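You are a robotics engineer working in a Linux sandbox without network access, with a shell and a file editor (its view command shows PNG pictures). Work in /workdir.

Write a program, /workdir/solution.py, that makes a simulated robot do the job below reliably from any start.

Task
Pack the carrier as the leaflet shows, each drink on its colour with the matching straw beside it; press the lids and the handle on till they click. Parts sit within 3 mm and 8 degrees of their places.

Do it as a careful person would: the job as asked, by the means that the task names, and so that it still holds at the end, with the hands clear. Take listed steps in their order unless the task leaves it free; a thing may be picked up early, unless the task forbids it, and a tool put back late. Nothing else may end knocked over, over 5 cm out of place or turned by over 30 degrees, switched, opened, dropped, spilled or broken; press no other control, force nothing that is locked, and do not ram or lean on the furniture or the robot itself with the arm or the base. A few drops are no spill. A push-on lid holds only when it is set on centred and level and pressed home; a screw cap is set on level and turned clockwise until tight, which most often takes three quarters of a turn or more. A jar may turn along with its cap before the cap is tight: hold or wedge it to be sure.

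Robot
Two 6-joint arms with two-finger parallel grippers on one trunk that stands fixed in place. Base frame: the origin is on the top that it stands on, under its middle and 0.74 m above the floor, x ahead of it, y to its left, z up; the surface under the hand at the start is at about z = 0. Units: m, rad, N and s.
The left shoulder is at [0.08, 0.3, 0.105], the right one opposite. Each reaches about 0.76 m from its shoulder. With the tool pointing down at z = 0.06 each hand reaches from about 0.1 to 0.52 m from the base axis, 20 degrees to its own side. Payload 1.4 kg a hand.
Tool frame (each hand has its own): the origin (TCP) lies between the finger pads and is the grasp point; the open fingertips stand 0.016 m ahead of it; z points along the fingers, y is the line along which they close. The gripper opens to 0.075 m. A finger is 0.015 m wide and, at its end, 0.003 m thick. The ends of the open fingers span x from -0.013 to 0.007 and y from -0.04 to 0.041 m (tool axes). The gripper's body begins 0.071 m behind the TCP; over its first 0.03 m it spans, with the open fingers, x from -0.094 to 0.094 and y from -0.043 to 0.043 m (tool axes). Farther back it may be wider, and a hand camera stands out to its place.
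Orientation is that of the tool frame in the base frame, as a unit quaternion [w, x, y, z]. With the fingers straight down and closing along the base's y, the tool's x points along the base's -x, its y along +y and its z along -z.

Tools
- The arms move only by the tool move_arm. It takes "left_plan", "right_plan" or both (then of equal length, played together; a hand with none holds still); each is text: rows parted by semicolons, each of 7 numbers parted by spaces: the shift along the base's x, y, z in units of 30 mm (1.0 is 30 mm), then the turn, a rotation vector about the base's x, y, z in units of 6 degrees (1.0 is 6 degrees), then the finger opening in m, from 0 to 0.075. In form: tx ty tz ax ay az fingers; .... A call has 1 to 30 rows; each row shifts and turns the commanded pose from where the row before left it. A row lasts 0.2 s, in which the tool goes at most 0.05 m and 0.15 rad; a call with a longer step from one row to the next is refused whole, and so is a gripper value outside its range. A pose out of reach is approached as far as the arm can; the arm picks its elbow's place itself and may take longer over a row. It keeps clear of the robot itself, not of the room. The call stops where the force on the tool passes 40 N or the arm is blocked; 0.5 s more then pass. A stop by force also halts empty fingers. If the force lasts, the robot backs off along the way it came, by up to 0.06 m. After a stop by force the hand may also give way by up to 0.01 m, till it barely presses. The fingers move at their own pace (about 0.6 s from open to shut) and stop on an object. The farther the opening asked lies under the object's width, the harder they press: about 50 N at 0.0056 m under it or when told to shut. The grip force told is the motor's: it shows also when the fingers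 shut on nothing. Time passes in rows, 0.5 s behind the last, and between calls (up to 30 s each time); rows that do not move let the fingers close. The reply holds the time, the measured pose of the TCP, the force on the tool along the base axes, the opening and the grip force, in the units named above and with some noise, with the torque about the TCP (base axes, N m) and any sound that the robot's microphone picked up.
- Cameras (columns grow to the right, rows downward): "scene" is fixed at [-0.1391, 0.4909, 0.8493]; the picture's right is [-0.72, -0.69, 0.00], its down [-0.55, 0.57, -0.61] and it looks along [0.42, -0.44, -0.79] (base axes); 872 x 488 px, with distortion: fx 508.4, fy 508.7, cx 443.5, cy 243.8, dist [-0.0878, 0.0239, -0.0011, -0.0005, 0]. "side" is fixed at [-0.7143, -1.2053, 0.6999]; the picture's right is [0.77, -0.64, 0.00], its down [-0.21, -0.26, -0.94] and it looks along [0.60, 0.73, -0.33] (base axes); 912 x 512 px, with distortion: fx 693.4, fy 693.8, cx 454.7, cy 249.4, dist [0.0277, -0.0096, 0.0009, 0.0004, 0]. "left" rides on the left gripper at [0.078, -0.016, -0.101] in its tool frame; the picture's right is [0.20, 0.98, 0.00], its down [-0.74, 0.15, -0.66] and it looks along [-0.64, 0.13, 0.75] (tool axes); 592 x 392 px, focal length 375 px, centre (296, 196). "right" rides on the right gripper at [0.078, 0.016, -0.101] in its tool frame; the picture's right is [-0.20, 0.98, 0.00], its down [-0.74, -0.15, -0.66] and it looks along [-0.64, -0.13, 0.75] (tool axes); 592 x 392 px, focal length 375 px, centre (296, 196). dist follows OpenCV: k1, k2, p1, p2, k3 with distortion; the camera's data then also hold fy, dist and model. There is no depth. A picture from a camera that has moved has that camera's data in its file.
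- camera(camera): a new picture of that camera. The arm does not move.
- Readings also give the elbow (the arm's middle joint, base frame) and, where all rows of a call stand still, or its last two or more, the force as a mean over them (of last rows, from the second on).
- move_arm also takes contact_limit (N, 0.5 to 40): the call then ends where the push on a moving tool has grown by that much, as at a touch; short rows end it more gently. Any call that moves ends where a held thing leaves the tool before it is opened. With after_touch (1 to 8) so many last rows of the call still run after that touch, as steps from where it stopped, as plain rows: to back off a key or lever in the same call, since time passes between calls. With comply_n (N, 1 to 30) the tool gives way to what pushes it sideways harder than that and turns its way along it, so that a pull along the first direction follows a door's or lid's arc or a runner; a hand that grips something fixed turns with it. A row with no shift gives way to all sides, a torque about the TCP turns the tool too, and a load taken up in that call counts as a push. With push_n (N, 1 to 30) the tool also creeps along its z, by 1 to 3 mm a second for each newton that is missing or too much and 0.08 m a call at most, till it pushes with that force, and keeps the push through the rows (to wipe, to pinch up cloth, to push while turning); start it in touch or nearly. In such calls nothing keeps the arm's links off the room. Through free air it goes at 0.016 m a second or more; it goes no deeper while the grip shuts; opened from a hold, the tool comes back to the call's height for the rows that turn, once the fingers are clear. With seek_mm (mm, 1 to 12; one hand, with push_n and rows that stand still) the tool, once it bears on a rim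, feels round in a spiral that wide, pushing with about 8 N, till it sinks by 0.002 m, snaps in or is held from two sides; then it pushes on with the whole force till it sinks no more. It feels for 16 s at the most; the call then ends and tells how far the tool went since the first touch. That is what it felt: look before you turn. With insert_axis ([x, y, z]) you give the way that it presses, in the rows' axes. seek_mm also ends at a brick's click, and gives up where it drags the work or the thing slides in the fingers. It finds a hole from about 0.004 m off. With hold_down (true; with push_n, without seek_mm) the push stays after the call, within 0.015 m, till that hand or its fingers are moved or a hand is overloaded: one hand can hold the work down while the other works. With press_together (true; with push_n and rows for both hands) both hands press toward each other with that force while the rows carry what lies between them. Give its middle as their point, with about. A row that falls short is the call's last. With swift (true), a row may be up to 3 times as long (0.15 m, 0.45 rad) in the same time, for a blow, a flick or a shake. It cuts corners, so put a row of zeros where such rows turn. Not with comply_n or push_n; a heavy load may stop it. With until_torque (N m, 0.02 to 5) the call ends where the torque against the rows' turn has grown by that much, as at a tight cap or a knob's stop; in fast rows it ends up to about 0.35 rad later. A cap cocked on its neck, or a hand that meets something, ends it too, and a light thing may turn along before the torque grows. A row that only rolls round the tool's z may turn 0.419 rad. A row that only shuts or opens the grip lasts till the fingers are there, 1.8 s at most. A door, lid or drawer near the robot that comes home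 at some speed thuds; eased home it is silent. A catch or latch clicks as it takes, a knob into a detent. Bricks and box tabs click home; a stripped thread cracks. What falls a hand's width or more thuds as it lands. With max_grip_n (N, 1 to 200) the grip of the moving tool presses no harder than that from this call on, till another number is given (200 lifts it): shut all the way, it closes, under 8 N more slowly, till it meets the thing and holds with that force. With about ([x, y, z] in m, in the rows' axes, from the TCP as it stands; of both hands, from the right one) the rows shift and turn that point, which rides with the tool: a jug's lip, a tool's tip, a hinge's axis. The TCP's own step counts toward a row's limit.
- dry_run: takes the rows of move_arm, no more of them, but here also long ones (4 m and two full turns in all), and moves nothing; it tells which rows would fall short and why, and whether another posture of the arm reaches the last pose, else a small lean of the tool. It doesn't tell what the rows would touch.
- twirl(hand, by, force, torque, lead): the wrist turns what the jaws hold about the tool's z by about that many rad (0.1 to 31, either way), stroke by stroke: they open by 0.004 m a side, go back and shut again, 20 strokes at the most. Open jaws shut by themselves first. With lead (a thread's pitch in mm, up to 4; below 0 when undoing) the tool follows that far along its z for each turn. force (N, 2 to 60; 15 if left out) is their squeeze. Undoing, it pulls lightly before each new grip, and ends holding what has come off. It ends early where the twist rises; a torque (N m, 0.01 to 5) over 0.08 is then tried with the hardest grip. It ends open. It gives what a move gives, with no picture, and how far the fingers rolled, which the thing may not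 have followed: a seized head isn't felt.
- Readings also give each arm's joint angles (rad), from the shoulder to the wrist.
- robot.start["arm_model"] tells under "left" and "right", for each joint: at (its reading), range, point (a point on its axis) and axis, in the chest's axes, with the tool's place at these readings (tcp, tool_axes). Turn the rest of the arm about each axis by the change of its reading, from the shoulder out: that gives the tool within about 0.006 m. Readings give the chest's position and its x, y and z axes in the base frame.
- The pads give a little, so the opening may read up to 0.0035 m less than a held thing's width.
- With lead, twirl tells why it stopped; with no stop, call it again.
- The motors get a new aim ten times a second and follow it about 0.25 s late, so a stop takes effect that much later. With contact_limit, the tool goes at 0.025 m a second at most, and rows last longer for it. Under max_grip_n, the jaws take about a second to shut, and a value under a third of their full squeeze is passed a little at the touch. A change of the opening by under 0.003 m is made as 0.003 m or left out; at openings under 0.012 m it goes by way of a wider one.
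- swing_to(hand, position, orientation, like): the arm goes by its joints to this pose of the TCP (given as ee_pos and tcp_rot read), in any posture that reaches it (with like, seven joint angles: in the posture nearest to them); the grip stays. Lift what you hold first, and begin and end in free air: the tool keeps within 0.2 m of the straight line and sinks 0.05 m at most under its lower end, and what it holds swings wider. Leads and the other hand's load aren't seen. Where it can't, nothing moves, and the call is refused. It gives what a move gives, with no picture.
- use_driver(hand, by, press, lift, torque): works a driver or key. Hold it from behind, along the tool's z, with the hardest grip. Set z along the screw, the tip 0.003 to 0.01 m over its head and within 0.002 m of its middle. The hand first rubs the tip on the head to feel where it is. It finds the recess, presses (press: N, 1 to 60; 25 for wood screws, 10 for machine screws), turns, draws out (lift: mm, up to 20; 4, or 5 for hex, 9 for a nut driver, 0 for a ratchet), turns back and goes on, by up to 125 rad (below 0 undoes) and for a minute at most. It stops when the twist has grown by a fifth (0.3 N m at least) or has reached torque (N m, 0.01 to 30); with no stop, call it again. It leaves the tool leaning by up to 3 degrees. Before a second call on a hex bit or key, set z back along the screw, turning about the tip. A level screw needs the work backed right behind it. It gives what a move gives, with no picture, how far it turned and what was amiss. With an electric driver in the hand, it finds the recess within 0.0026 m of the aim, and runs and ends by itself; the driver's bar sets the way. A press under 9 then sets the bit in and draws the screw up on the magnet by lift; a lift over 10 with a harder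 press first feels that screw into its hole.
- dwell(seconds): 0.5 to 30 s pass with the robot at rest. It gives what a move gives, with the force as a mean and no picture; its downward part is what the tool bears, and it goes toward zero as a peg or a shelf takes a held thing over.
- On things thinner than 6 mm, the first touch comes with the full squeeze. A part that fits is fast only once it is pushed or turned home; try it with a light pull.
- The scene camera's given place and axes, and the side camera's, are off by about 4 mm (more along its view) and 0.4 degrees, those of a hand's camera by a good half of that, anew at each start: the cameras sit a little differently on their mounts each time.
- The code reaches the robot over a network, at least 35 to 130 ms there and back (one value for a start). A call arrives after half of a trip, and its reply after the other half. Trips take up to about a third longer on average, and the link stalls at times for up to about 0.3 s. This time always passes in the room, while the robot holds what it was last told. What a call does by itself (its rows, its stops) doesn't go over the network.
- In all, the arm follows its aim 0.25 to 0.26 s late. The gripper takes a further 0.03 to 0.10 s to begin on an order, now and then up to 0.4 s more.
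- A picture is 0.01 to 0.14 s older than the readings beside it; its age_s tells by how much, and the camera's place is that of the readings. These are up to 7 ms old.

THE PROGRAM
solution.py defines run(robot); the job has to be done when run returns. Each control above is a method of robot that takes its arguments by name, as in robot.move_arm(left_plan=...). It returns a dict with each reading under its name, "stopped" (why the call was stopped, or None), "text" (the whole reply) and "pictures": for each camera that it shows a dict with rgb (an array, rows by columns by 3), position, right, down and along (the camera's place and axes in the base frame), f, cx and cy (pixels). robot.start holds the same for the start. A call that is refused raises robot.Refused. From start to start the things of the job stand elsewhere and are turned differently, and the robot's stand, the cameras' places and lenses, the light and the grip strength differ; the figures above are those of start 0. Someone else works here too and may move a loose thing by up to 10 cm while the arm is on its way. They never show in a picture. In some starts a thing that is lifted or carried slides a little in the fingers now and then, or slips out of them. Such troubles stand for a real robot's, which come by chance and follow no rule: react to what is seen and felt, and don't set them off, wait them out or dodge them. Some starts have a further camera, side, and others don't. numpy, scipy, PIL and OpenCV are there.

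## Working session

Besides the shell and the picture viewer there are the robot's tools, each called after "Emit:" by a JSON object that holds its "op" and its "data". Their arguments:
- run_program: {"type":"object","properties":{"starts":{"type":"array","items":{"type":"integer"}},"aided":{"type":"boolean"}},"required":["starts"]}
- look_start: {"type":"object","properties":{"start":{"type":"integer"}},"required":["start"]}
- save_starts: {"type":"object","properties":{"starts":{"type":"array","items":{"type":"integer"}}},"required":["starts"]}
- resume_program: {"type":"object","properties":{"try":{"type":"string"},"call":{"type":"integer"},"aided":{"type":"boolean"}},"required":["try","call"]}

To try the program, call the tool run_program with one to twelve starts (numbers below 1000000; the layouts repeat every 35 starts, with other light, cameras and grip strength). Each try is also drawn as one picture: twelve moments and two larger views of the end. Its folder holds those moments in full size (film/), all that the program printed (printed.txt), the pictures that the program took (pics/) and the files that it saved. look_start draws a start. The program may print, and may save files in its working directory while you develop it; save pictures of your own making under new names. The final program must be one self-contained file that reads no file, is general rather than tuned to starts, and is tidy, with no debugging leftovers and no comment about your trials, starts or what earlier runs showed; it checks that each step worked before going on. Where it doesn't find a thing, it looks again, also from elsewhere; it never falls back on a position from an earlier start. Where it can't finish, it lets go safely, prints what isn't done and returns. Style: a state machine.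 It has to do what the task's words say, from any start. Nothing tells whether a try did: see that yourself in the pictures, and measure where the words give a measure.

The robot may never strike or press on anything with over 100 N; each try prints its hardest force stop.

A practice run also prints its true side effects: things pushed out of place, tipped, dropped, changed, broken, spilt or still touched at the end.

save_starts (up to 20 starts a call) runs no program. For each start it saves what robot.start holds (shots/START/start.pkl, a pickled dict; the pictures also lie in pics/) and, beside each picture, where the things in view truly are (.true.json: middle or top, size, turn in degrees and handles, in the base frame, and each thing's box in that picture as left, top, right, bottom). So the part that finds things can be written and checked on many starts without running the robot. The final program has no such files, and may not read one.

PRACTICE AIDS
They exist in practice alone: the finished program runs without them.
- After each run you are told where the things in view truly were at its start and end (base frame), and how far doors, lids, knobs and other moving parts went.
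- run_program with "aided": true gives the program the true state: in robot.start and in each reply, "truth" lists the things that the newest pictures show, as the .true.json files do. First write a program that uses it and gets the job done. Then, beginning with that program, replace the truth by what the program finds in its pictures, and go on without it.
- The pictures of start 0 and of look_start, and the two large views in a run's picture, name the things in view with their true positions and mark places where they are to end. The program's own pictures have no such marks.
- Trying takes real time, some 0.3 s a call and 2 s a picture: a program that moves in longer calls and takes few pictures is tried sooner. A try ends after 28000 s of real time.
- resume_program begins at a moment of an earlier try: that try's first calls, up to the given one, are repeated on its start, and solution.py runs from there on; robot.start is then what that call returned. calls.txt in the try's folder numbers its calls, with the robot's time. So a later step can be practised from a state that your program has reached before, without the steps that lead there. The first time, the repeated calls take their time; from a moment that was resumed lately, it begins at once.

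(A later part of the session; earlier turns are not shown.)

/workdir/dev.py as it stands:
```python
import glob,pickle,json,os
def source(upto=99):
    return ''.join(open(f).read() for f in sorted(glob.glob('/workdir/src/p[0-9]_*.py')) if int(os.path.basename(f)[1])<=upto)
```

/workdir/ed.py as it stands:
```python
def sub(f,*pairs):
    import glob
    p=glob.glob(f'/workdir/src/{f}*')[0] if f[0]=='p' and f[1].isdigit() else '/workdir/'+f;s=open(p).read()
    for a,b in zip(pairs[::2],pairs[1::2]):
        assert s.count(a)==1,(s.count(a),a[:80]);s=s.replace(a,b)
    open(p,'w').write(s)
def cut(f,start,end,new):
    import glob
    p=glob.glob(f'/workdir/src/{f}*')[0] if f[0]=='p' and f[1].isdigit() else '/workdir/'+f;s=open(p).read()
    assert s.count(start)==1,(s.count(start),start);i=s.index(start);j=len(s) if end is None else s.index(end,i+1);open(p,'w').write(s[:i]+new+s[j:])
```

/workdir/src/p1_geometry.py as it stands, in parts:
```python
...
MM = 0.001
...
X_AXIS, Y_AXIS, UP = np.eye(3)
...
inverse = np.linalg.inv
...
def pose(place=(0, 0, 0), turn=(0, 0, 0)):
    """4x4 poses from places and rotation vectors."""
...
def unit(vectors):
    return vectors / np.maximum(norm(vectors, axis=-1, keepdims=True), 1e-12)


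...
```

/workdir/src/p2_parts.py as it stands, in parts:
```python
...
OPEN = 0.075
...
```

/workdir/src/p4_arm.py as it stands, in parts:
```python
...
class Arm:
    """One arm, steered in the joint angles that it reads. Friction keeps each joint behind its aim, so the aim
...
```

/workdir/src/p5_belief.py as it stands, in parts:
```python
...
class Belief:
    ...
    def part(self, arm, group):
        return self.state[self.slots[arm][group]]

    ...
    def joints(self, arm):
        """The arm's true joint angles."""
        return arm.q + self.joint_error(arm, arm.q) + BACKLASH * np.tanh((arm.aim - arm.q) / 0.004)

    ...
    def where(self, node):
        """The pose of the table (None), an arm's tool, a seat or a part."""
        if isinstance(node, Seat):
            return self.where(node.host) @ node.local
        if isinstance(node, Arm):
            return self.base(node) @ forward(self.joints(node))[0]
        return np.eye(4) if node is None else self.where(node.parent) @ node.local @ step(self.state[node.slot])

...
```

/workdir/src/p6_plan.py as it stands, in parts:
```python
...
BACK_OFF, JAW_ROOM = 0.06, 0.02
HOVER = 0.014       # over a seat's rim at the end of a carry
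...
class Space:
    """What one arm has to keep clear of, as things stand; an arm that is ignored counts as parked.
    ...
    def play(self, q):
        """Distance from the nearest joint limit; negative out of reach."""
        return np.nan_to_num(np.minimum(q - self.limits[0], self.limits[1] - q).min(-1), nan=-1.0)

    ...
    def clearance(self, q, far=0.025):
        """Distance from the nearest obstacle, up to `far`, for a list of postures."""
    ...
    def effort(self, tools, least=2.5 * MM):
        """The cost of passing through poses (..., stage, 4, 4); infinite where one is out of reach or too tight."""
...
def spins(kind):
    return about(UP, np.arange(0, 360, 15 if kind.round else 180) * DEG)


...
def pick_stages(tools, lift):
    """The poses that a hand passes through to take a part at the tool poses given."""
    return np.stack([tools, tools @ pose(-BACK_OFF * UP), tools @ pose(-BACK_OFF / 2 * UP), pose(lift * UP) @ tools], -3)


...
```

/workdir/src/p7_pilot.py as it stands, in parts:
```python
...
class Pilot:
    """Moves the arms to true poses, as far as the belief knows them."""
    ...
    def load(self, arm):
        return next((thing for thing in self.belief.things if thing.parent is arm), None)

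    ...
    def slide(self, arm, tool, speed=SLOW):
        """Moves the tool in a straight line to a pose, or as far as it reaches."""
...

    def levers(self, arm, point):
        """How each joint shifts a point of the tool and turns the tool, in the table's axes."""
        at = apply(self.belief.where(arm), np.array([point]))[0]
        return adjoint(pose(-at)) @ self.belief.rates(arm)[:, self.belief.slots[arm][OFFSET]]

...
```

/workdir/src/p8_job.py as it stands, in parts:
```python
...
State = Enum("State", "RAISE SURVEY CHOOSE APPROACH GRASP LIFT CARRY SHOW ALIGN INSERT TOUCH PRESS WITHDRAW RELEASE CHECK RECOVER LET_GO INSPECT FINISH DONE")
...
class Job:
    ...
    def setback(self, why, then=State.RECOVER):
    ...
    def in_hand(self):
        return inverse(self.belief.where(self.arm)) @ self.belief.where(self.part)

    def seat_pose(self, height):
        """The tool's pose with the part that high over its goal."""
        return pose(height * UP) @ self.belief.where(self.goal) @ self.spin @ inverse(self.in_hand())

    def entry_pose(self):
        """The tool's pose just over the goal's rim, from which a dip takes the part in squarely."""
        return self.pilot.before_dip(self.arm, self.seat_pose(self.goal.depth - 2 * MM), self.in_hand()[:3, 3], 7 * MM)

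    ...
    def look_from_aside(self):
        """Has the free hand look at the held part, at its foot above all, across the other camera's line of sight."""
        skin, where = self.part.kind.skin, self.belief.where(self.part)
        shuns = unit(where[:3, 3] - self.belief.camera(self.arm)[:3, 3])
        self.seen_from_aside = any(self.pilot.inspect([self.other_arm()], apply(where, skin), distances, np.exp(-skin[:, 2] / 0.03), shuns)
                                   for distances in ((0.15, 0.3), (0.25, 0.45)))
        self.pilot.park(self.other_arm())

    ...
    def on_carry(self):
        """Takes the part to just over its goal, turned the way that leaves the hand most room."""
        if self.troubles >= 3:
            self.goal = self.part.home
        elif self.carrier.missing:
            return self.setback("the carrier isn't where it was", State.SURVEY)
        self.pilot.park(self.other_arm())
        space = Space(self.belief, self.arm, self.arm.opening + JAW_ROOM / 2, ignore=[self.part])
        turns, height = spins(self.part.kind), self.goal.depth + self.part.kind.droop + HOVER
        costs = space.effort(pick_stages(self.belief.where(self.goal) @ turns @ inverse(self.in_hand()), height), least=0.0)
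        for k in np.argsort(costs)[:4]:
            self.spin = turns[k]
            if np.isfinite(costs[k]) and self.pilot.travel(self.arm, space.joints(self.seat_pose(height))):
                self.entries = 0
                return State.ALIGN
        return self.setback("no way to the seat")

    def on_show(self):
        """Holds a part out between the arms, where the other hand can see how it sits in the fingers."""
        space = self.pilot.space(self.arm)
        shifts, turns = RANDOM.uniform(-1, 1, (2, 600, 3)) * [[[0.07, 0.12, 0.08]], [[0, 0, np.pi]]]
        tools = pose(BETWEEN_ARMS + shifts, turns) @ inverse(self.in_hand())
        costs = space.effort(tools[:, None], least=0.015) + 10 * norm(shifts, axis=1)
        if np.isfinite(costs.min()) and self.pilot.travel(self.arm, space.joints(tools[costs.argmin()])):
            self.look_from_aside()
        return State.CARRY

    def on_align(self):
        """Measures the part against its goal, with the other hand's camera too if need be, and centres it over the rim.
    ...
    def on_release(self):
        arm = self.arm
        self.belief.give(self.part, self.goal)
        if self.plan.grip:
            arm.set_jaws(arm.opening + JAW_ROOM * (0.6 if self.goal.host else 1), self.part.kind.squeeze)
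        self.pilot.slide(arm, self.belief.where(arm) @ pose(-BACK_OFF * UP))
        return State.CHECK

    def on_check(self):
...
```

View /workdir/view/m146.png

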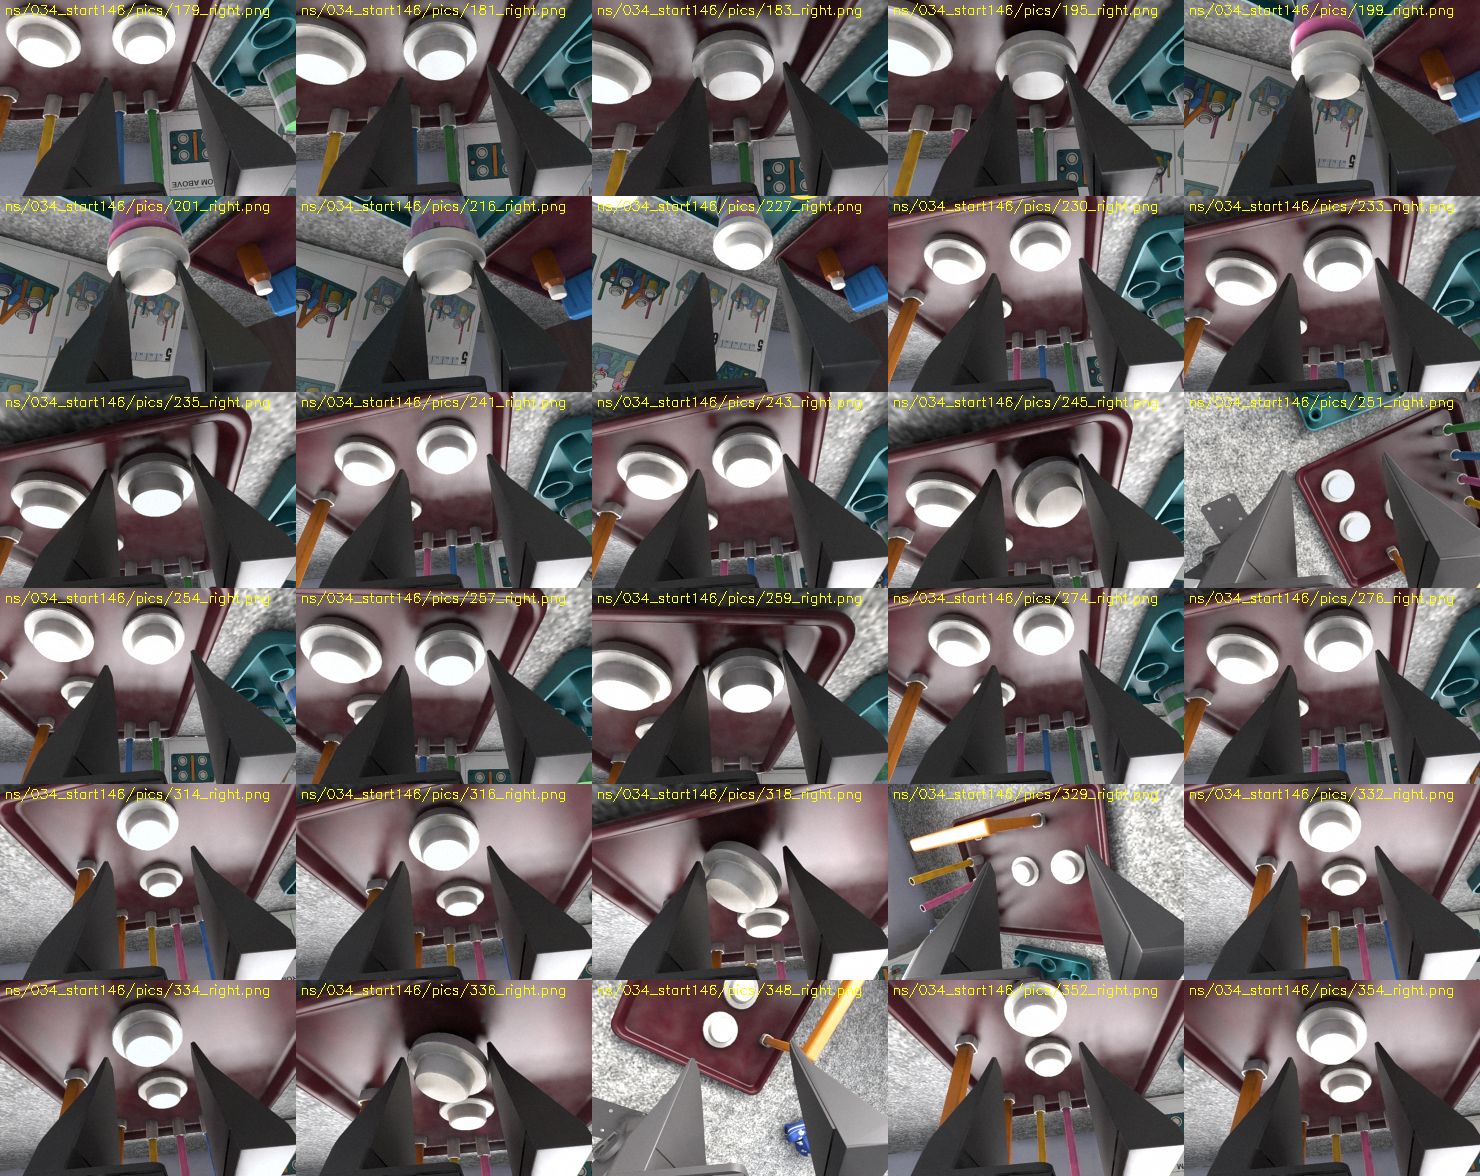

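```bash
cd /workdir && cat > e25.py <<'EOF'
from ed import *
sub('p7',
'''    def levers(self, arm, point):
''','''    def back_off(self, arm):
        """Draws the hand back along its fingers, or more steeply upward if something is in that way."""
        space, tool = self.space(arm), self.belief.where(arm)
        shifts = BACK_OFF * unit(np.linspace(-tool[:3, 2], UP, 4))
        q = space.joints(pose(shifts[:, None] * np.linspace(0, 1, 7)[:, None]) @ tool)
        gaps = np.where(space.play(q) > 0, space.clearance(np.nan_to_num(q).reshape(-1, 6)).reshape(len(q), -1), -1.0)
        enough = min(gaps[0, 0], 6 * MM) - 2 * MM
        self.slide(arm, pose(shifts[gaps.min(1).clip(max=enough).argmax()]) @ tool)

    def levers(self, arm, point):
''')
sub('p8',
'''        self.pilot.slide(arm, self.belief.where(arm) @ pose(-BACK_OFF * UP))
        return State.CHECK
''','''        self.pilot.back_off(arm)
        return State.CHECK
''',
'''    def entry_pose(self):
''','''    def hover_height(self):
        return self.goal.depth + self.part.kind.droop + HOVER

    def seat_efforts(self, turns):
        """The cost of setting the part down, turned in these ways, and of leaving it; infinite where the hand has no room."""
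        space = Space(self.belief, self.arm, self.arm.opening + JAW_ROOM / 2, ignore=[self.part])
        return space.effort(pick_stages(self.belief.where(self.goal) @ turns @ inverse(self.in_hand()), self.hover_height()), least=0.0)

    def entry_pose(self):
''',
'''        space = Space(self.belief, self.arm, self.arm.opening + JAW_ROOM / 2, ignore=[self.part])
        turns, height = spins(self.part.kind), self.goal.depth + self.part.kind.droop + HOVER
        costs = space.effort(pick_stages(self.belief.where(self.goal) @ turns @ inverse(self.in_hand()), height), least=0.0)
''','''        space, turns = self.pilot.space(self.arm), spins(self.part.kind)
        costs = self.seat_efforts(turns)
''',
'space.joints(self.seat_pose(height))','space.joints(self.seat_pose(self.hover_height()))',
'''            self.look_from_aside()
        search = ''','''            self.look_from_aside()
        if self.misses and np.isinf(self.seat_efforts(self.spin[None])[0]):
            return self.setback("the part has shifted in the fingers, which leaves the hand no room")
        search = ''')
EOF
python e25.py && cat > an74.py <<'EOF'
from rp import *
import collections
out=[]
def sl(s,arm,tool,speed=0): out.append((tool[:3,3]-s.belief.where(arm)[:3,3])@-s.belief.where(arm)[:3,2]/BACK_OFF)
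Pilot.slide=sl
def sj(s,w,f=0): s.opening=min(w,OPEN)
Arm.set_jaws=sj
C=collections.Counter()
for run in sorted(glob.glob('runs/02[4-9]_*'))[int(sys.argv[1])::2]:
    for f in sorted(glob.glob(run+'/st/*_RELEASE.pkl')):
        job=load(f)['job'];job.on_release();a=np.degrees(np.arccos(min(1,out[-1])));C[job.part.kind.name,a>0.5]+=1
        if a>0.5:print(f[5:],job.part.name,'%.0f'%a)
    for f in sorted(glob.glob(run+'/st/*_INSERT.pkl')):
        job=load(f)['job']
        if job.entries>1:
            bad=np.isinf(job.seat_efforts(job.spin[None])[0]);C['noroom',bool(bad)]+=1
            if bad:print('no room',f[5:],job.part.name)
print(C)
EOF
(OMP_NUM_THREADS=1 timeout 500 python an74.py 0 > o1.txt 2>&1 &) ; OMP_NUM_THREADS=1 timeout 500 python an74.py 1 > o2.txt 2>&1; sleep 8; cat o1.txt o2.txt
```

```text
Counter({('straw', np.False_): 113, ('drink', np.False_): 112, ('lid', np.False_): 112, ('handle', np.False_): 47, ('noroom', False): 45, ('bottle', np.False_): 28, ('ice pack', np.False_): 28})
Counter({('lid', np.False_): 113, ('straw', np.False_): 113, ('drink', np.False_): 112, ('noroom', False): 55, ('handle', np.False_): 44, ('ice pack', np.False_): 28, ('bottle', np.False_): 28})
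```

```bash
cd /workdir && ls && wc -l src/* && cat mk.py && diff -r src src_bak12 | head -150
```

```text
an1.py
an10.py
an11.py
an12.py
an13.py
an14.py
an15.py
an16.py
an17.py
an18.py
an19.py
an2.py
an20.py
an21.py
an22.py
an23.py
an24.py
an25.py
an26.py
an27.py
an28.py
an29.py
an3.py
an30.py
an31.py
an32.py
an4.py
an40.py
an41.py
an42.py
an43.py
an44.py
an45.py
an46.py
an47.py
an48.py
an49.py
an5.py
an50.py
an51.py
an52.py
an53.py
an54.py
an55.py
an56.py
an57.py
an58.py
an59.py
an6.py
an60.py
an61.py
an62.py
an63.py
an64.py
an65.py
an66.py
an67.py
an68.py
an69.py
an7.py
an70.py
an71.py
an72.py
an73.py
an74.py
an8.py
an9.py
ba.py
ba2.py
body.pkl
chk.py
dev.py
devlib.py
e1.py
e10.py
e11.py
e12.py
e13.py
e14.py
e15.py
e16.py
e17.py
e18.py
e19.py
e2.py
e20.py
e21.py
e22.py
e23.py
e24.py
e25.py
e3.py
e4.py
e5.py
e6.py
e7.py
e8.py
e9.py
ed.py
explib.py
f1.pkl
f2.pkl
final_v1.py
final_v2.py
final_v3.py
fit2.py
fit3.py
fitfinger.py
fitshape.py
g.npy
hook1.py
hook2.py
hookcam.py
kin.py
lg.py
mk.py
mont.py
o1.txt
o2.txt
ov.py
pics
reach.py
rp.py
runs
shots
sm.py
solution.py
src
src_bak1
src_bak10
src_bak11
src_bak12
src_bak2
src_bak3
src_bak4
src_bak5
src_bak6
src_bak7
src_bak8
src_bak9
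start0
t1.py
tags.py
tail.py
tb.py
tm.py
tplan.py
tplan_a.txt
tplan_b.txt
tplan_old.txt
tplan_out.txt
view
vis0.py
zoom.py
   208 src/p1_geometry.py
   115 src/p2_parts.py
   311 src/p3_vision.py
   130 src/p4_arm.py
   381 src/p5_belief.py
   341 src/p6_plan.py
   110 src/p7_pilot.py
   452 src/p8_job.py
  2048 total
import sys
from dev import source
# python mk.py final | python mk.py dev "CFG overrides"
s=source(9)
if sys.argv[1]!='final': s+='\n# ======== dev tail\n'+open('/workdir/devlib.py').read()+open('/workdir/tail.py').read()+'\n'+'\n'.join(sys.argv[2:])+'\n'
open('/workdir/solution.py','w').write(s);compile(s,'s','exec')
diff -r src/p7_pilot.py src_bak12/p7_pilot.py
58,66d57
<     def back_off(self, arm):
<         """Draws the hand back along its fingers, or more steeply upward if something is in that way."""
<         space, tool = self.space(arm), self.belief.where(arm)
<         shifts = BACK_OFF * unit(np.linspace(-tool[:3, 2], UP, 4))
<         q = space.joints(pose(shifts[:, None] * np.linspace(0, 1, 7)[:, None]) @ tool)
<         gaps = np.where(space.play(q) > 0, space.clearance(np.nan_to_num(q).reshape(-1, 6)).reshape(len(q), -1), -1.0)
<         enough = min(gaps[0, 0], 6 * MM) - 2 * MM
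<         self.slide(arm, pose(shifts[gaps.min(1).clip(max=enough).argmax()]) @ tool)
< 
diff -r src/p8_job.py src_bak12/p8_job.py
130,137d129
<     def hover_height(self):
<         return self.goal.depth + self.part.kind.droop + HOVER
< 
<     def seat_efforts(self, turns):
<         """The cost of setting the part down, turned in these ways, and of leaving it; infinite where the hand has no room."""
<         space = Space(self.belief, self.arm, self.arm.opening + JAW_ROOM / 2, ignore=[self.part])
<         return space.effort(pick_stages(self.belief.where(self.goal) @ turns @ inverse(self.in_hand()), self.hover_height()), least=0.0)
< 
279,280c271,273
<         space, turns = self.pilot.space(self.arm), spins(self.part.kind)
<         costs = self.seat_efforts(turns)
---
>         space = Space(self.belief, self.arm, self.arm.opening + JAW_ROOM / 2, ignore=[self.part])
>         turns, height = spins(self.part.kind), self.goal.depth + self.part.kind.droop + HOVER
>         costs = space.effort(pick_stages(self.belief.where(self.goal) @ turns @ inverse(self.in_hand()), height), least=0.0)
283c276
<             if np.isfinite(costs[k]) and self.pilot.travel(self.arm, space.joints(self.seat_pose(self.hover_height()))):
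---
>             if np.isfinite(costs[k]) and self.pilot.travel(self.arm, space.joints(self.seat_pose(height))):
310,311d302
<         if self.misses and np.isinf(self.seat_efforts(self.spin[None])[0]):
<             return self.setback("the part has shifted in the fingers, which leaves the hand no room")
386c377
<         self.pilot.back_off(arm)
---
>         self.pilot.slide(arm, self.belief.where(arm) @ pose(-BACK_OFF * UP))
```

```bash
cd /workdir && cat src/p8_job.py src/p7_pilot.py
```

```text
# ---------------------------------------------------------------- the job

State = Enum("State", "RAISE SURVEY CHOOSE APPROACH GRASP LIFT CARRY SHOW ALIGN INSERT TOUCH PRESS WITHDRAW RELEASE CHECK RECOVER LET_GO INSPECT FINISH DONE")
TABLE_GRID = np.array([(x, y, z) for x in np.arange(0.1, 0.52, 0.04) for y in np.arange(-0.6, 0.75, 0.04) for z in (0.0, 0.09)])
LID_SEAT = 78.5 * MM
BETWEEN_ARMS = np.array([0.3, 0.0, 0.16])
SEARCH_STEPS = np.array([(-1, 0, 0), (0, -1, 0), (0, 1, 0), (1, 0, 0)]) * 1.4 * MM
MOST_STRAIN, LEAST_PRESS = 0.21, 20     # rad that a joint's aim may lead; N under which a click isn't to be expected
MOST_SETBACKS, MOST_LOOKS = 10, 40      # for one task; for one part that isn't found


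@dataclass(eq=False)
class Task:
    """One seat to fill: the step of the leaflet and the parts that would do."""
    name: str
    step: int
    parts: list
    seat: Seat
    clicked: Thing = None
    setbacks: int = 0

    def __post_init__(self):
        for part in self.parts:
            part.seats.append(self.seat)


def leaflet():
    """All parts, and the tasks that the leaflet sets."""
    carrier = Thing("carrier", CARRIER)
    drinks = {colour: Thing(f"{colour} drink", drink(colour)) for colour in COLOURS}
    lids = [Thing(f"lid {k + 1}", LID) for k in range(len(COLOURS))]

    def into_carrier(step_number, thing, place):
        return Task(thing.name, step_number, [thing], Seat(carrier, pose(np.array([*place, FLOOR]) * MM), thing.kind.depth))

    tasks = [into_carrier(2, drinks[colour], WELLS[colour]) for colour in COLOURS]
    tasks += [Task(f"lid of the {colour} drink", 3, lids, Seat(drinks[colour], pose(LID_SEAT * UP), LID.depth)) for colour in COLOURS]
    tasks += [into_carrier(4, Thing("bottle", BOTTLE), (107, 0)), into_carrier(4, Thing("ice pack", PACK), (0, 0))]
    tasks += [into_carrier(5, Thing(f"{colour} straw", straw(colour)), SOCKETS[colour]) for colour in COLOURS]
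    tasks += [into_carrier(6, Thing("handle", HANDLE), (0, 0))]
    return [carrier] + list(dict.fromkeys(part for task in tasks for part in task.parts)), tasks


def tolerance(shift_mm, turn_deg):
    """The matrix that scales an error so that it is one at these sizes."""
    return np.sqrt(inverse(spread(shift_mm, turn_deg)))


class Job:
    """The state machine. Each state is a method that returns the next state."""

    def __init__(self, robot):
        self.arms = [Arm(robot, side) for side in JOINT_SIGN]
        things, self.tasks = leaflet()
        self.belief = Belief(self.arms, things)
        self.pilot = Pilot(self.belief)
        self.carrier = self.belief.carrier
        self.times_seen = np.zeros(len(TABLE_GRID))
        self.task = self.part = self.plan = self.arm = self.goal = None
        self.spin = np.eye(4)               # how the part is turned in its seat
        self.clear_height = 0.0             # at which the part is free of where it stood
        self.entries = 0                    # since the part was brought over its goal
        self.misses = self.troubles = 0     # with the present grip
        self.seen_from_aside = False
        self.stray_setbacks = self.inspections = 0

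    def run(self, state=State.RAISE):
        while state is not State.DONE:
            try:
                state = getattr(self, f"on_{state.name.lower()}")()
            except (Blocked, np.linalg.LinAlgError) as trouble:
                state = self.setback(trouble)
        for task in self.tasks:
            if not self.done(task):
                print(f"not done: {task.name}")

    # ---- helpers

    def setback(self, why, then=State.RECOVER):
        print(f"{self.task.name if self.task else 'looking round'}: {why}")
        self.troubles += 1
        if self.task:
            self.task.setbacks += 1
        else:
            self.stray_setbacks += 1
        return then if max(self.troubles, self.stray_setbacks) < 2 * MOST_SETBACKS else State.FINISH

    def sits(self, part, seat):
        sideways, up, tilt = self.belief.offset(part, seat)
        return sideways < 5 * MM and up < max(5 * MM, 0.4 * seat.depth) and tilt < 8 * DEG

    def done(self, task):
        return any(part.parent is task.seat.host and not part.missing and (task.clicked is part if part.kind.press else self.sits(part, task.seat))
                   for part in task.parts)

    def spare_parts(self, task):
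        """The parts that a task could be done with now."""
        host = task.seat.host
        ready = host.local is not None and not host.missing and (host is self.carrier or host.parent is self.carrier)
        parts = [part for part in task.parts if ready and part.local is not None and not part.missing and part.parent in (None, host)]
        return [part for part in parts if part.parent is host] or parts

    def holding(self):
        return self.part is not None and self.part.parent is self.arm and self.arm.gripped > 0

    def clicked(self):
        if self.part.kind.press and self.goal is self.task.seat and "snap" in self.arm.heard:
            self.task.clicked = self.part
        return self.task.clicked is self.part

    def entered(self):
        """Whether the part in the hand has gone down into its goal."""
        sideways, up, tilt = self.belief.offset(self.part, self.goal)
        upright = self.belief.where(self.part)[2, 2] > np.cos(6 * DEG)
        return up < max(3.6 * MM, 0.3 * self.goal.depth) and (self.goal.host is None or sideways < 4 * MM and tilt < 5 * DEG and upright)

    def other_arm(self):
        return next(arm for arm in self.arms if arm is not self.arm)

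    def grasp_pose(self, back=0.0):
        return self.belief.where(self.part) @ self.plan.hold @ pose(-back * UP)

    def in_hand(self):
        return inverse(self.belief.where(self.arm)) @ self.belief.where(self.part)

    def seat_pose(self, height):
        """The tool's pose with the part that high over its goal."""
        return pose(height * UP) @ self.belief.where(self.goal) @ self.spin @ inverse(self.in_hand())

    def hover_height(self):
        return self.goal.depth + self.part.kind.droop + HOVER

    def seat_efforts(self, turns):
        """The cost of setting the part down, turned in these ways, and of leaving it; infinite where the hand has no room."""
        space = Space(self.belief, self.arm, self.arm.opening + JAW_ROOM / 2, ignore=[self.part])
        return space.effort(pick_stages(self.belief.where(self.goal) @ turns @ inverse(self.in_hand()), self.hover_height()), least=0.0)

    def entry_pose(self):
        """The tool's pose just over the goal's rim, from which a dip takes the part in squarely."""
        return self.pilot.before_dip(self.arm, self.seat_pose(self.goal.depth - 2 * MM), self.in_hand()[:3, 3], 7 * MM)

    def look_at(self, parts):
        """Looks at parts from a new place."""
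        targets = np.vstack([apply(self.belief.where(part), part.kind.skin[RANDOM.integers(len(part.kind.skin), size=30)]) for part in parts])
        self.pilot.inspect(self.arms, targets, (0.17, 0.32))

    def in_doubt(self):
        return self.goal.host is not None and norm(self.belief.doubt(self.part, self.goal.host)[:2]) > 0.9 * MM

    def look_from_aside(self):
        """Has the free hand look at the held part, at its foot above all, across the other camera's line of sight."""
        skin, where = self.part.kind.skin, self.belief.where(self.part)
        shuns = unit(where[:3, 3] - self.belief.camera(self.arm)[:3, 3])
        self.seen_from_aside = any(self.pilot.inspect([self.other_arm()], apply(where, skin), distances, np.exp(-skin[:, 2] / 0.03), shuns)
                                   for distances in ((0.15, 0.3), (0.25, 0.45)))
        self.pilot.park(self.other_arm())

    def interest(self, wanted):
        """How much a look at each point of the table's grid is worth."""
        def near(things, radius):
            places = np.array([self.belief.where(thing)[:3, 3] for thing in things]).reshape(-1, 1, 3)
            return np.exp(-0.5 * (norm((TABLE_GRID - places)[..., :2], axis=2) / radius) ** 2).max(0, initial=0)

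        if self.carrier.local is None:
            return np.exp(-np.abs(TABLE_GRID - [0.35, 0.1, 0]).sum(1) / 0.1) * 0.3 ** self.times_seen
        loose = [thing for thing in self.belief.known() if thing.parent is None and thing is not self.carrier]
        missing = [thing for thing in wanted if thing.missing]
        worth = 0.01 + any(thing.local is None for thing in wanted) * (0.15 + near(loose, 0.07))
        worth += 3 * near(missing, 0.06) + 0.3 * near(missing, 0.2)
        worth += 3 * near([thing for thing in wanted if thing.local is not None and not thing.missing], 0.03)
        return worth * 0.3 ** self.times_seen

    # ---- states

    def on_raise(self):
        for arm in self.arms:
            arm.follow([arm.q - 0.5 * np.eye(6)[1]], LADEN)
            arm.set_jaws(OPEN)
        return State.SURVEY

    def on_survey(self):
        """Looks round until every part has been seen twice, and the carrier by both hands."""
        idle = [arm for arm in self.arms if self.pilot.load(arm) is None]
        blind = [arm for arm in idle if not self.belief.carrier_views[arm]]
        for thing in self.belief.things:
            thing.vain_looks = thing.vain_looks + 1 if not thing.found or thing is self.carrier and blind else 0
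        wanted = [thing for thing in self.belief.things if 0 < thing.vain_looks <= MOST_LOOKS]
        self.pilot.floor = TALLEST if wanted else 0.0
        if not wanted:
            self.times_seen[:] = 0
            return State.CHOOSE
        if blind and self.carrier in wanted and self.carrier.local is not None and not self.carrier.missing:
            seen = self.pilot.inspect(blind, apply(self.belief.where(self.carrier), CARRIER.rims["rim"][0][::8]), (0.2, 0.32))
        else:
            seen = self.pilot.inspect(idle, TABLE_GRID, (0.24, 0.38), self.interest(wanted))
        if seen:
            self.times_seen += self.belief.sees(*seen, TABLE_GRID)
        return State.SURVEY

    def on_choose(self):
        """Picks the next seat of the leaflet's current step, and the best way to fill it."""
        if self.holding():
            return State.CARRY
        self.task = self.part = None
        waiting = [task for task in self.tasks if task.setbacks < MOST_SETBACKS and self.spare_parts(task) and not self.done(task)]
        if not waiting:
            return State.INSPECT
        self.task = min(waiting, key=lambda task: (task.step, task.setbacks // 3, -self.belief.where(task.seat)[0, 3]))
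        seat, whim, self.troubles = self.task.seat, 0.5 * max(0, self.task.setbacks - 1), 0
        for part in sorted(self.spare_parts(self.task), key=lambda part: self.belief.offset(part, seat)[0]):
            pushable = part.kind.crown and self.sits(part, seat) and self.task.setbacks % 4 != 3
            self.part, self.plan = part, pushable and best_push(self.belief, part, seat, whim) or best_plan(self.belief, part, seat, whim)
            if self.plan:
                break
        else:
            self.part.missing = self.part.parent is None
            return self.setback("no grip reaches both the part and its seat", State.SURVEY)
        self.arm, self.goal = self.plan.arm, self.plan.goal
        self.arm.heard = ""
        self.belief.heed = [self.carrier, self.part, self.task.seat.host]
        return State.APPROACH if self.plan.grip else State.TOUCH

    def on_approach(self):
        """Brings the open fingers round the part, looking again at each stage."""
        arm, part = self.arm, self.part
        planned, first_look = self.belief.where(part), self.belief.looks + 1
        self.pilot.park(self.other_arm())
        arm.set_jaws(self.plan.opening)
        if not self.pilot.travel(arm, self.pilot.space(arm).joints(self.grasp_pose(BACK_OFF))):
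            return self.setback("no way to the part", State.SURVEY)
        for back in (0.03, 0.0):
            self.belief.look(arm)
            part.missing |= back == 0 and part.parent is None and part.seen_at < first_look
            if part.missing or norm(apply(self.belief.where(part) - planned, part.kind.skin), axis=1).max() > 0.02:
                return self.setback("the part isn't where it was")
            if self.done(self.task):
                return State.RECOVER
            self.pilot.slide(arm, self.grasp_pose(back))
        return State.GRASP

    def on_grasp(self):
        arm, part, grip = self.arm, self.part, self.plan.grip
        self.belief.look(arm)
        if norm(self.pilot.error(arm, self.grasp_pose(), np.zeros(3))[:3]) > 0.018:
            return self.setback("the part isn't between the fingers")
        axes = np.kron(np.eye(2), self.grasp_pose()[:3, :3].T)
        self.pilot.settle(arm, self.grasp_pose(), np.zeros(3), tolerance((1.8, 1.0, 1.8), (1.2, 3, 1.2)) @ axes)
        arm.set_jaws(0, part.kind.squeeze)
        if abs(arm.opening / MM - grip.width) > 6:
            part.missing = True
            return self.setback(f"the fingers closed to {arm.opening / MM:.0f} mm")
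        resting = part.parent is self.goal.host and part.kind.press and self.sits(part, self.goal)
        self.spin = about(UP, np.pi * (self.belief.where(part)[:3, 0] @ self.belief.where(self.goal)[:3, 0] < 0))
        if part.kind.round:
            self.spin = about(UP, twist_of(inverse(self.belief.where(self.goal)) @ self.belief.where(part))[5])
        self.clear_height = self.belief.where(part)[2, 3] + lift_height(part)
        self.belief.leave_stand(part)
        self.belief.take(part, arm, grip)
        arm.gripped = min(way.width for way in part.kind.grips) * MM
        self.task.clicked, self.entries, self.misses, self.troubles = None, 0, 0, 0
        return State.PRESS if resting else State.LIFT

    def on_lift(self):
        """Raises the part, and once more if it is seen to have slid down in the fingers."""
        for _ in range(2):
            short = self.clear_height - self.belief.where(self.part)[2, 3]
            if short > 0.012:
                self.pilot.slide(self.arm, pose(short * UP) @ self.belief.where(self.arm))
                self.belief.look(self.arm)
        return State.CARRY

    def on_carry(self):
        """Takes the part to just over its goal, turned the way that leaves the hand most room."""
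        if self.troubles >= 3:
            self.goal = self.part.home
        elif self.carrier.missing:
            return self.setback("the carrier isn't where it was", State.SURVEY)
        self.pilot.park(self.other_arm())
        space, turns = self.pilot.space(self.arm), spins(self.part.kind)
        costs = self.seat_efforts(turns)
        for k in np.argsort(costs)[:4]:
            self.spin = turns[k]
            if np.isfinite(costs[k]) and self.pilot.travel(self.arm, space.joints(self.seat_pose(self.hover_height()))):
                self.entries = 0
                return State.ALIGN
        return self.setback("no way to the seat")

    def on_show(self):
        """Holds a part out between the arms, where the other hand can see how it sits in the fingers."""
        space = self.pilot.space(self.arm)
        shifts, turns = RANDOM.uniform(-1, 1, (2, 600, 3)) * [[[0.07, 0.12, 0.08]], [[0, 0, np.pi]]]
        tools = pose(BETWEEN_ARMS + shifts, turns) @ inverse(self.in_hand())
        costs = space.effort(tools[:, None], least=0.015) + 10 * norm(shifts, axis=1)
        if np.isfinite(costs.min()) and self.pilot.travel(self.arm, space.joints(tools[costs.argmin()])):
            self.look_from_aside()
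        return State.CARRY

    def on_align(self):
        """Measures the part against its goal, with the other hand's camera too if need be, and centres it over the rim.
        One that keeps missing is tried a little to each side."""
        arm, part, goal = self.arm, self.part, self.goal
        self.belief.look(arm)
        sideways, _, tilt = self.belief.offset(part, goal)
        if goal.host and (self.carrier.missing or goal.host.missing) or sideways > 0.02 or tilt > 12 * DEG:
            return self.setback("the part isn't over its seat")
        self.pilot.slide(arm, self.entry_pose())
        self.belief.look(arm)
        if self.in_doubt() or self.entries > 0:
            self.look_from_aside()
        if self.misses and np.isinf(self.seat_efforts(self.spin[None])[0]):
            return self.setback("the part has shifted in the fingers, which leaves the hand no room")
        search = pose(SEARCH_STEPS[(self.misses - 3) % len(SEARCH_STEPS)] * (self.misses >= 3))
        scale = tolerance((0.8, 0.8, 2.5), (1.5, 1.5, 10 if part.kind.round else 0.8))
        self.entries += 1
        left_over = self.pilot.settle(arm, search @ self.entry_pose(), self.in_hand()[:3, 3], scale, tries=12)
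        return State.INSERT if left_over < 1.5 + 0.5 * self.entries else State.WITHDRAW

    def on_insert(self):
        arm, part, goal = self.arm, self.part, self.goal
        self.pilot.dip(arm, self.in_hand()[:3, 3], self.belief.offset(part, goal)[1] - max(goal.depth - 14 * MM, -2 * MM))
        if goal.depth > 0.01 and self.belief.offset(part, goal)[1] < goal.depth - 4 * MM:
            self.pilot.slide(arm, self.seat_pose(-3 * MM), SLOW / 2)
        self.belief.look(arm)
        if not self.entered() and self.in_doubt():
            self.look_from_aside()
        if self.entered():
            return State.PRESS if part.kind.press and goal is self.task.seat else State.RELEASE
        if goal.host and goal.depth > 0.01:
            self.belief.feel_rim(part, goal)
        return State.WITHDRAW

    def on_touch(self):
        """Sets the shut fingertips on a part that sits in its seat but hasn't clicked."""
        arm = self.arm

        def over(height):
            return pose(height * UP) @ self.grasp_pose()

        self.pilot.park(self.other_arm())
        if not self.pilot.travel(arm, self.pilot.space(arm).joints(over(BACK_OFF / 2))):
            return self.setback("no way to the part", State.SURVEY)
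        arm.set_jaws(0, 25)
        self.belief.look(arm)
        self.pilot.slide(arm, over(8 * MM))
        self.belief.look(arm)
        if self.part.missing or not self.sits(self.part, self.goal):
            return self.setback("the part isn't where it was")
        tip = apply(inverse(self.plan.hold), self.part.kind.crown * UP[None])[0]
        self.pilot.settle(arm, self.pilot.before_dip(arm, over(0), tip, 5 * MM), tip, tolerance((1.2, 1.2, 2.5), 5))
        self.pilot.dip(arm, tip, 7 * MM)
        return State.PRESS

    def on_press(self):
        """Presses ever harder until the click. Without one the part is let go, so that it settles, and is pressed another way."""
        arm = self.arm
        start, strain = arm.aim.copy(), self.pilot.strain(arm, self.in_hand()[:3, 3], -UP)
        most = min(self.part.kind.press, MOST_STRAIN / np.abs(strain).max())
        steps_left = 2
        for level in np.linspace(0.25, 1, 7) * most if most > LEAST_PRESS else []:
            arm.send(np.linspace(arm.aim, start + level * strain, 4)[1:])
            steps_left -= self.clicked()
            if not steps_left:
                break
        arm.relax()
        if self.clicked():
            return State.RELEASE
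        self.belief.look(arm)
        return State.WITHDRAW if self.holding() and not self.entered() else State.RELEASE

    def on_withdraw(self):
        """Lifts a part off the rim for another try; a drink that it has tilted drops back."""
        goal = self.goal
        self.pilot.slide(self.arm, pose((goal.depth + HOVER - self.belief.offset(self.part, goal)[1]) * UP) @ self.belief.where(self.arm))
        if goal.host and goal.host.seats:
            self.belief.give(goal.host, goal.host.seats[0])
        self.misses += 1
        if self.misses % 4 == 2 and not self.seen_from_aside:
            return self.setback("the part doesn't go in, and the other hand can't see it there", State.SHOW)
        return State.ALIGN if self.entries < 4 else self.setback("the part doesn't go in")

    def on_release(self):
        arm = self.arm
        self.belief.give(self.part, self.goal)
        if self.plan.grip:
            arm.set_jaws(arm.opening + JAW_ROOM * (0.6 if self.goal.host else 1), self.part.kind.squeeze)
        self.pilot.back_off(arm)
        return State.CHECK

    def on_check(self):
        """Sees that the part is where it was left."""
        first_look = self.belief.looks + 1
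        self.belief.look(self.arm)
        for _ in range(2):
            if self.part.seen_at < first_look:
                self.look_at([self.part])
        if self.done(self.task):
            return State.SURVEY
        if self.goal is not self.task.seat or self.sits(self.part, self.goal) and not self.part.missing:
            return self.setback("set down, to be taken up another way", State.SURVEY)
        return self.setback("the part doesn't sit in its place", State.SURVEY)

    def on_recover(self):
        """Gets the hand clear after trouble."""
        if self.part is None:
            return State.SURVEY
        arm = self.arm
        arm.relax()
        if (self.holding() or not self.plan.grip) and self.clicked():
            return State.RELEASE
        if self.holding() and self.troubles >= 6:
            return State.LET_GO
        if self.holding():
            self.pilot.ease(arm, max(0.01, self.goal.depth + HOVER - self.belief.offset(self.part, self.goal)[1]) * UP)
            return State.SURVEY
        if self.part.parent is arm:
            self.belief.lose(self.part)
        arm.set_jaws(max(self.plan.opening, arm.opening + JAW_ROOM / 2))
        self.pilot.ease(arm, -BACK_OFF * self.belief.where(arm)[:3, 2])
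        return State.SURVEY

    def on_let_go(self):
        """Lowers a part that can't be brought anywhere as far as it goes, and leaves it there."""
        if self.troubles < 8:
            self.pilot.ease(self.arm, -0.2 * UP)
        self.arm.set_jaws(self.plan.opening)
        return State.RECOVER

    def on_inspect(self):
        """Looks the packed carrier over once more."""
        self.belief.heed, first_look = self.belief.things, self.belief.looks + 1
        done = [task for task in self.tasks if self.done(task)]
        self.inspections += 1
        for _ in range(4):
            unseen = [thing for thing in self.belief.things if thing.parent is not None and thing.seen_at < first_look]
            if unseen:
                self.look_at(unseen)
        return State.FINISH if self.inspections > 2 or all(self.done(task) for task in done) else State.SURVEY

    def on_finish(self):
        """Leaves both hands empty and clear of the work."""
        for arm in self.arms:
            with contextlib.suppress(Blocked):
                if arm.gripped:
                    self.pilot.ease(arm, -0.2 * UP)
                    arm.set_jaws(arm.opening + JAW_ROOM)
                    self.belief.lose(self.pilot.load(arm))
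                self.pilot.park(arm)
        return State.DONE


def run(robot):
    Job(robot).run()
# ---------------------------------------------------------------- moving by the belief

FAST, LADEN, SLOW = 0.16, 0.11, 0.04
LANDING_NOISE = np.array([2.0, 2.5, 3.0, 3.0, 2.5, 2.5]) / 1000
SMALLEST_STEP = np.array([4, 4, 8, 6, 4, 4]) / 1000
JOINT_SETS = np.array(list(itertools.product((0, 1), repeat=6)))[1:]


def best_joint_steps(rates, error):
    """The joint steps that leave the least error, given that a joint can't step finely and lands roughly."""
    designs = rates * JOINT_SETS[:, None]
    steps = np.linalg.solve(designs.swapaxes(1, 2) @ designs + np.eye(6) / 0.03 ** 2, (error @ designs)[..., None])[..., 0]
    steps = np.sign(steps) * np.maximum(np.abs(steps), SMALLEST_STEP) * JOINT_SETS
    costs = ((steps @ rates.T - error) ** 2).sum(1) + JOINT_SETS @ (norm(rates, axis=0) * LANDING_NOISE) ** 2
    return steps[costs.argmin()]


class Pilot:
    """Moves the arms to true poses, as far as the belief knows them."""

    def __init__(self, belief):
        self.belief = belief
        self.floor = TALLEST      # ways are kept over this height

    def load(self, arm):
        return next((thing for thing in self.belief.things if thing.parent is arm), None)

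    def space(self, arm, droop=0.0):
        return Space(self.belief, arm, arm.opening, self.load(arm), floor=self.floor, droop=droop)

    def travel(self, arm, goal):
        """Goes to a posture round all obstacles. False if there is no way."""
        load = self.load(arm)
        route = self.space(arm, load.kind.droop if load else 0.0).route(self.belief.joints(arm), goal)
        for posture in [] if route is None else route:
            arm.follow([self.belief.readings(arm, posture)], LADEN if load else FAST)
        return route is not None

    def slide(self, arm, tool, speed=SLOW):
        """Moves the tool in a straight line to a pose, or as far as it reaches."""
        start = self.belief.where(arm)
        tools = start @ step(np.linspace(0, 1, 7)[1:, None] * twist_of(inverse(start) @ tool))
        path = backward(inverse(self.belief.base(arm)) @ tools)
        path = path[np.isfinite(path).all(1)]
        if len(path):
            arm.follow(self.belief.readings(arm, path), speed)

    def ease(self, arm, shift):
        """Shifts the tool by so much, or as far as the room round it doesn't get tighter."""
        space = self.space(arm)
        q = space.joints(pose(np.linspace(0, 1, 25)[:, None] * shift) @ self.belief.where(arm))
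        q = q[np.logical_and.accumulate(np.isfinite(q).all(1))]
        if len(q):
            gaps = space.clearance(q)
            with contextlib.suppress(FellShort):
                self.slide(arm, space.tools(q[np.logical_and.accumulate(gaps >= min(gaps[0] - 3 * MM, 2 * MM))][-1]))

    def back_off(self, arm):
        """Draws the hand back along its fingers, or more steeply upward if something is in that way."""
        space, tool = self.space(arm), self.belief.where(arm)
        shifts = BACK_OFF * unit(np.linspace(-tool[:3, 2], UP, 4))
        q = space.joints(pose(shifts[:, None] * np.linspace(0, 1, 7)[:, None]) @ tool)
        gaps = np.where(space.play(q) > 0, space.clearance(np.nan_to_num(q).reshape(-1, 6)).reshape(len(q), -1), -1.0)
        enough = min(gaps[0, 0], 6 * MM) - 2 * MM
        self.slide(arm, pose(shifts[gaps.min(1).clip(max=enough).argmax()]) @ tool)

    def levers(self, arm, point):
        """How each joint shifts a point of the tool and turns the tool, in the table's axes."""
        at = apply(self.belief.where(arm), np.array([point]))[0]
        return adjoint(pose(-at)) @ self.belief.rates(arm)[:, self.belief.slots[arm][OFFSET]]

    def dip(self, arm, point, depth):
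        """Lowers a point of the tool by the shoulder alone. The other joints stay stuck, so it doesn't wander sideways."""
        arm.follow([arm.q - depth / self.levers(arm, point)[2, 1] * np.eye(6)[1]], SLOW / 2)

    def before_dip(self, arm, tool, point, depth):
        """The pose from which a dip of that depth ends at the tool pose given."""
        at, lever = pose(apply(tool, np.array([point]))[0]), self.levers(arm, point)[:, 1]
        return at @ step(depth * lever / lever[2]) @ inverse(at) @ tool

    def error(self, arm, tool, point):
        """The shift of a point of the tool and the turn, in the table's axes, that lead to a pose."""
        now = self.belief.where(arm)
        return np.r_[((tool - now) @ [*point, 1])[:3], twist_of(tool @ inverse(now))[3:]]

    def settle(self, arm, tool, point, scale, tries=8):
        """Creeps until the error, multiplied by the matrix `scale`, is under one. Returns what is left of it."""
        for attempt in range(tries + 1):
            error = scale @ self.error(arm, tool, point)
            if norm(error) < 1 + 0.06 * attempt or attempt == tries:
                return norm(error)
            arm.creep(best_joint_steps(scale @ self.levers(arm, point), error))

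    def strain(self, arm, point, force):
        """How far the joints' aims have to lead for a point of the tool to bear on something with a force (N, table's axes)."""
        return force @ self.levers(arm, point)[:3] / STIFFNESS

    def park(self, arm):
        return np.abs(self.belief.joints(arm) - PARKED[arm.side]).max() < 0.15 or self.travel(arm, PARKED[arm.side])

    def inspect(self, arms, targets, distances, weights=None, shuns=None):
        """Has the best placed of the arms look at the target points. Returns that arm and its picture, or None."""
        weights = np.ones(len(targets)) if weights is None else weights
        choices = [(share, arm, q) for arm in arms for share, q in self.space(arm).viewpoints(targets, weights, distances, shuns)[:3]]
        for _, arm, q in sorted(choices, key=lambda choice: -choice[0]):
            if self.travel(arm, q):
                return arm, self.belief.look(arm)
        return None
```

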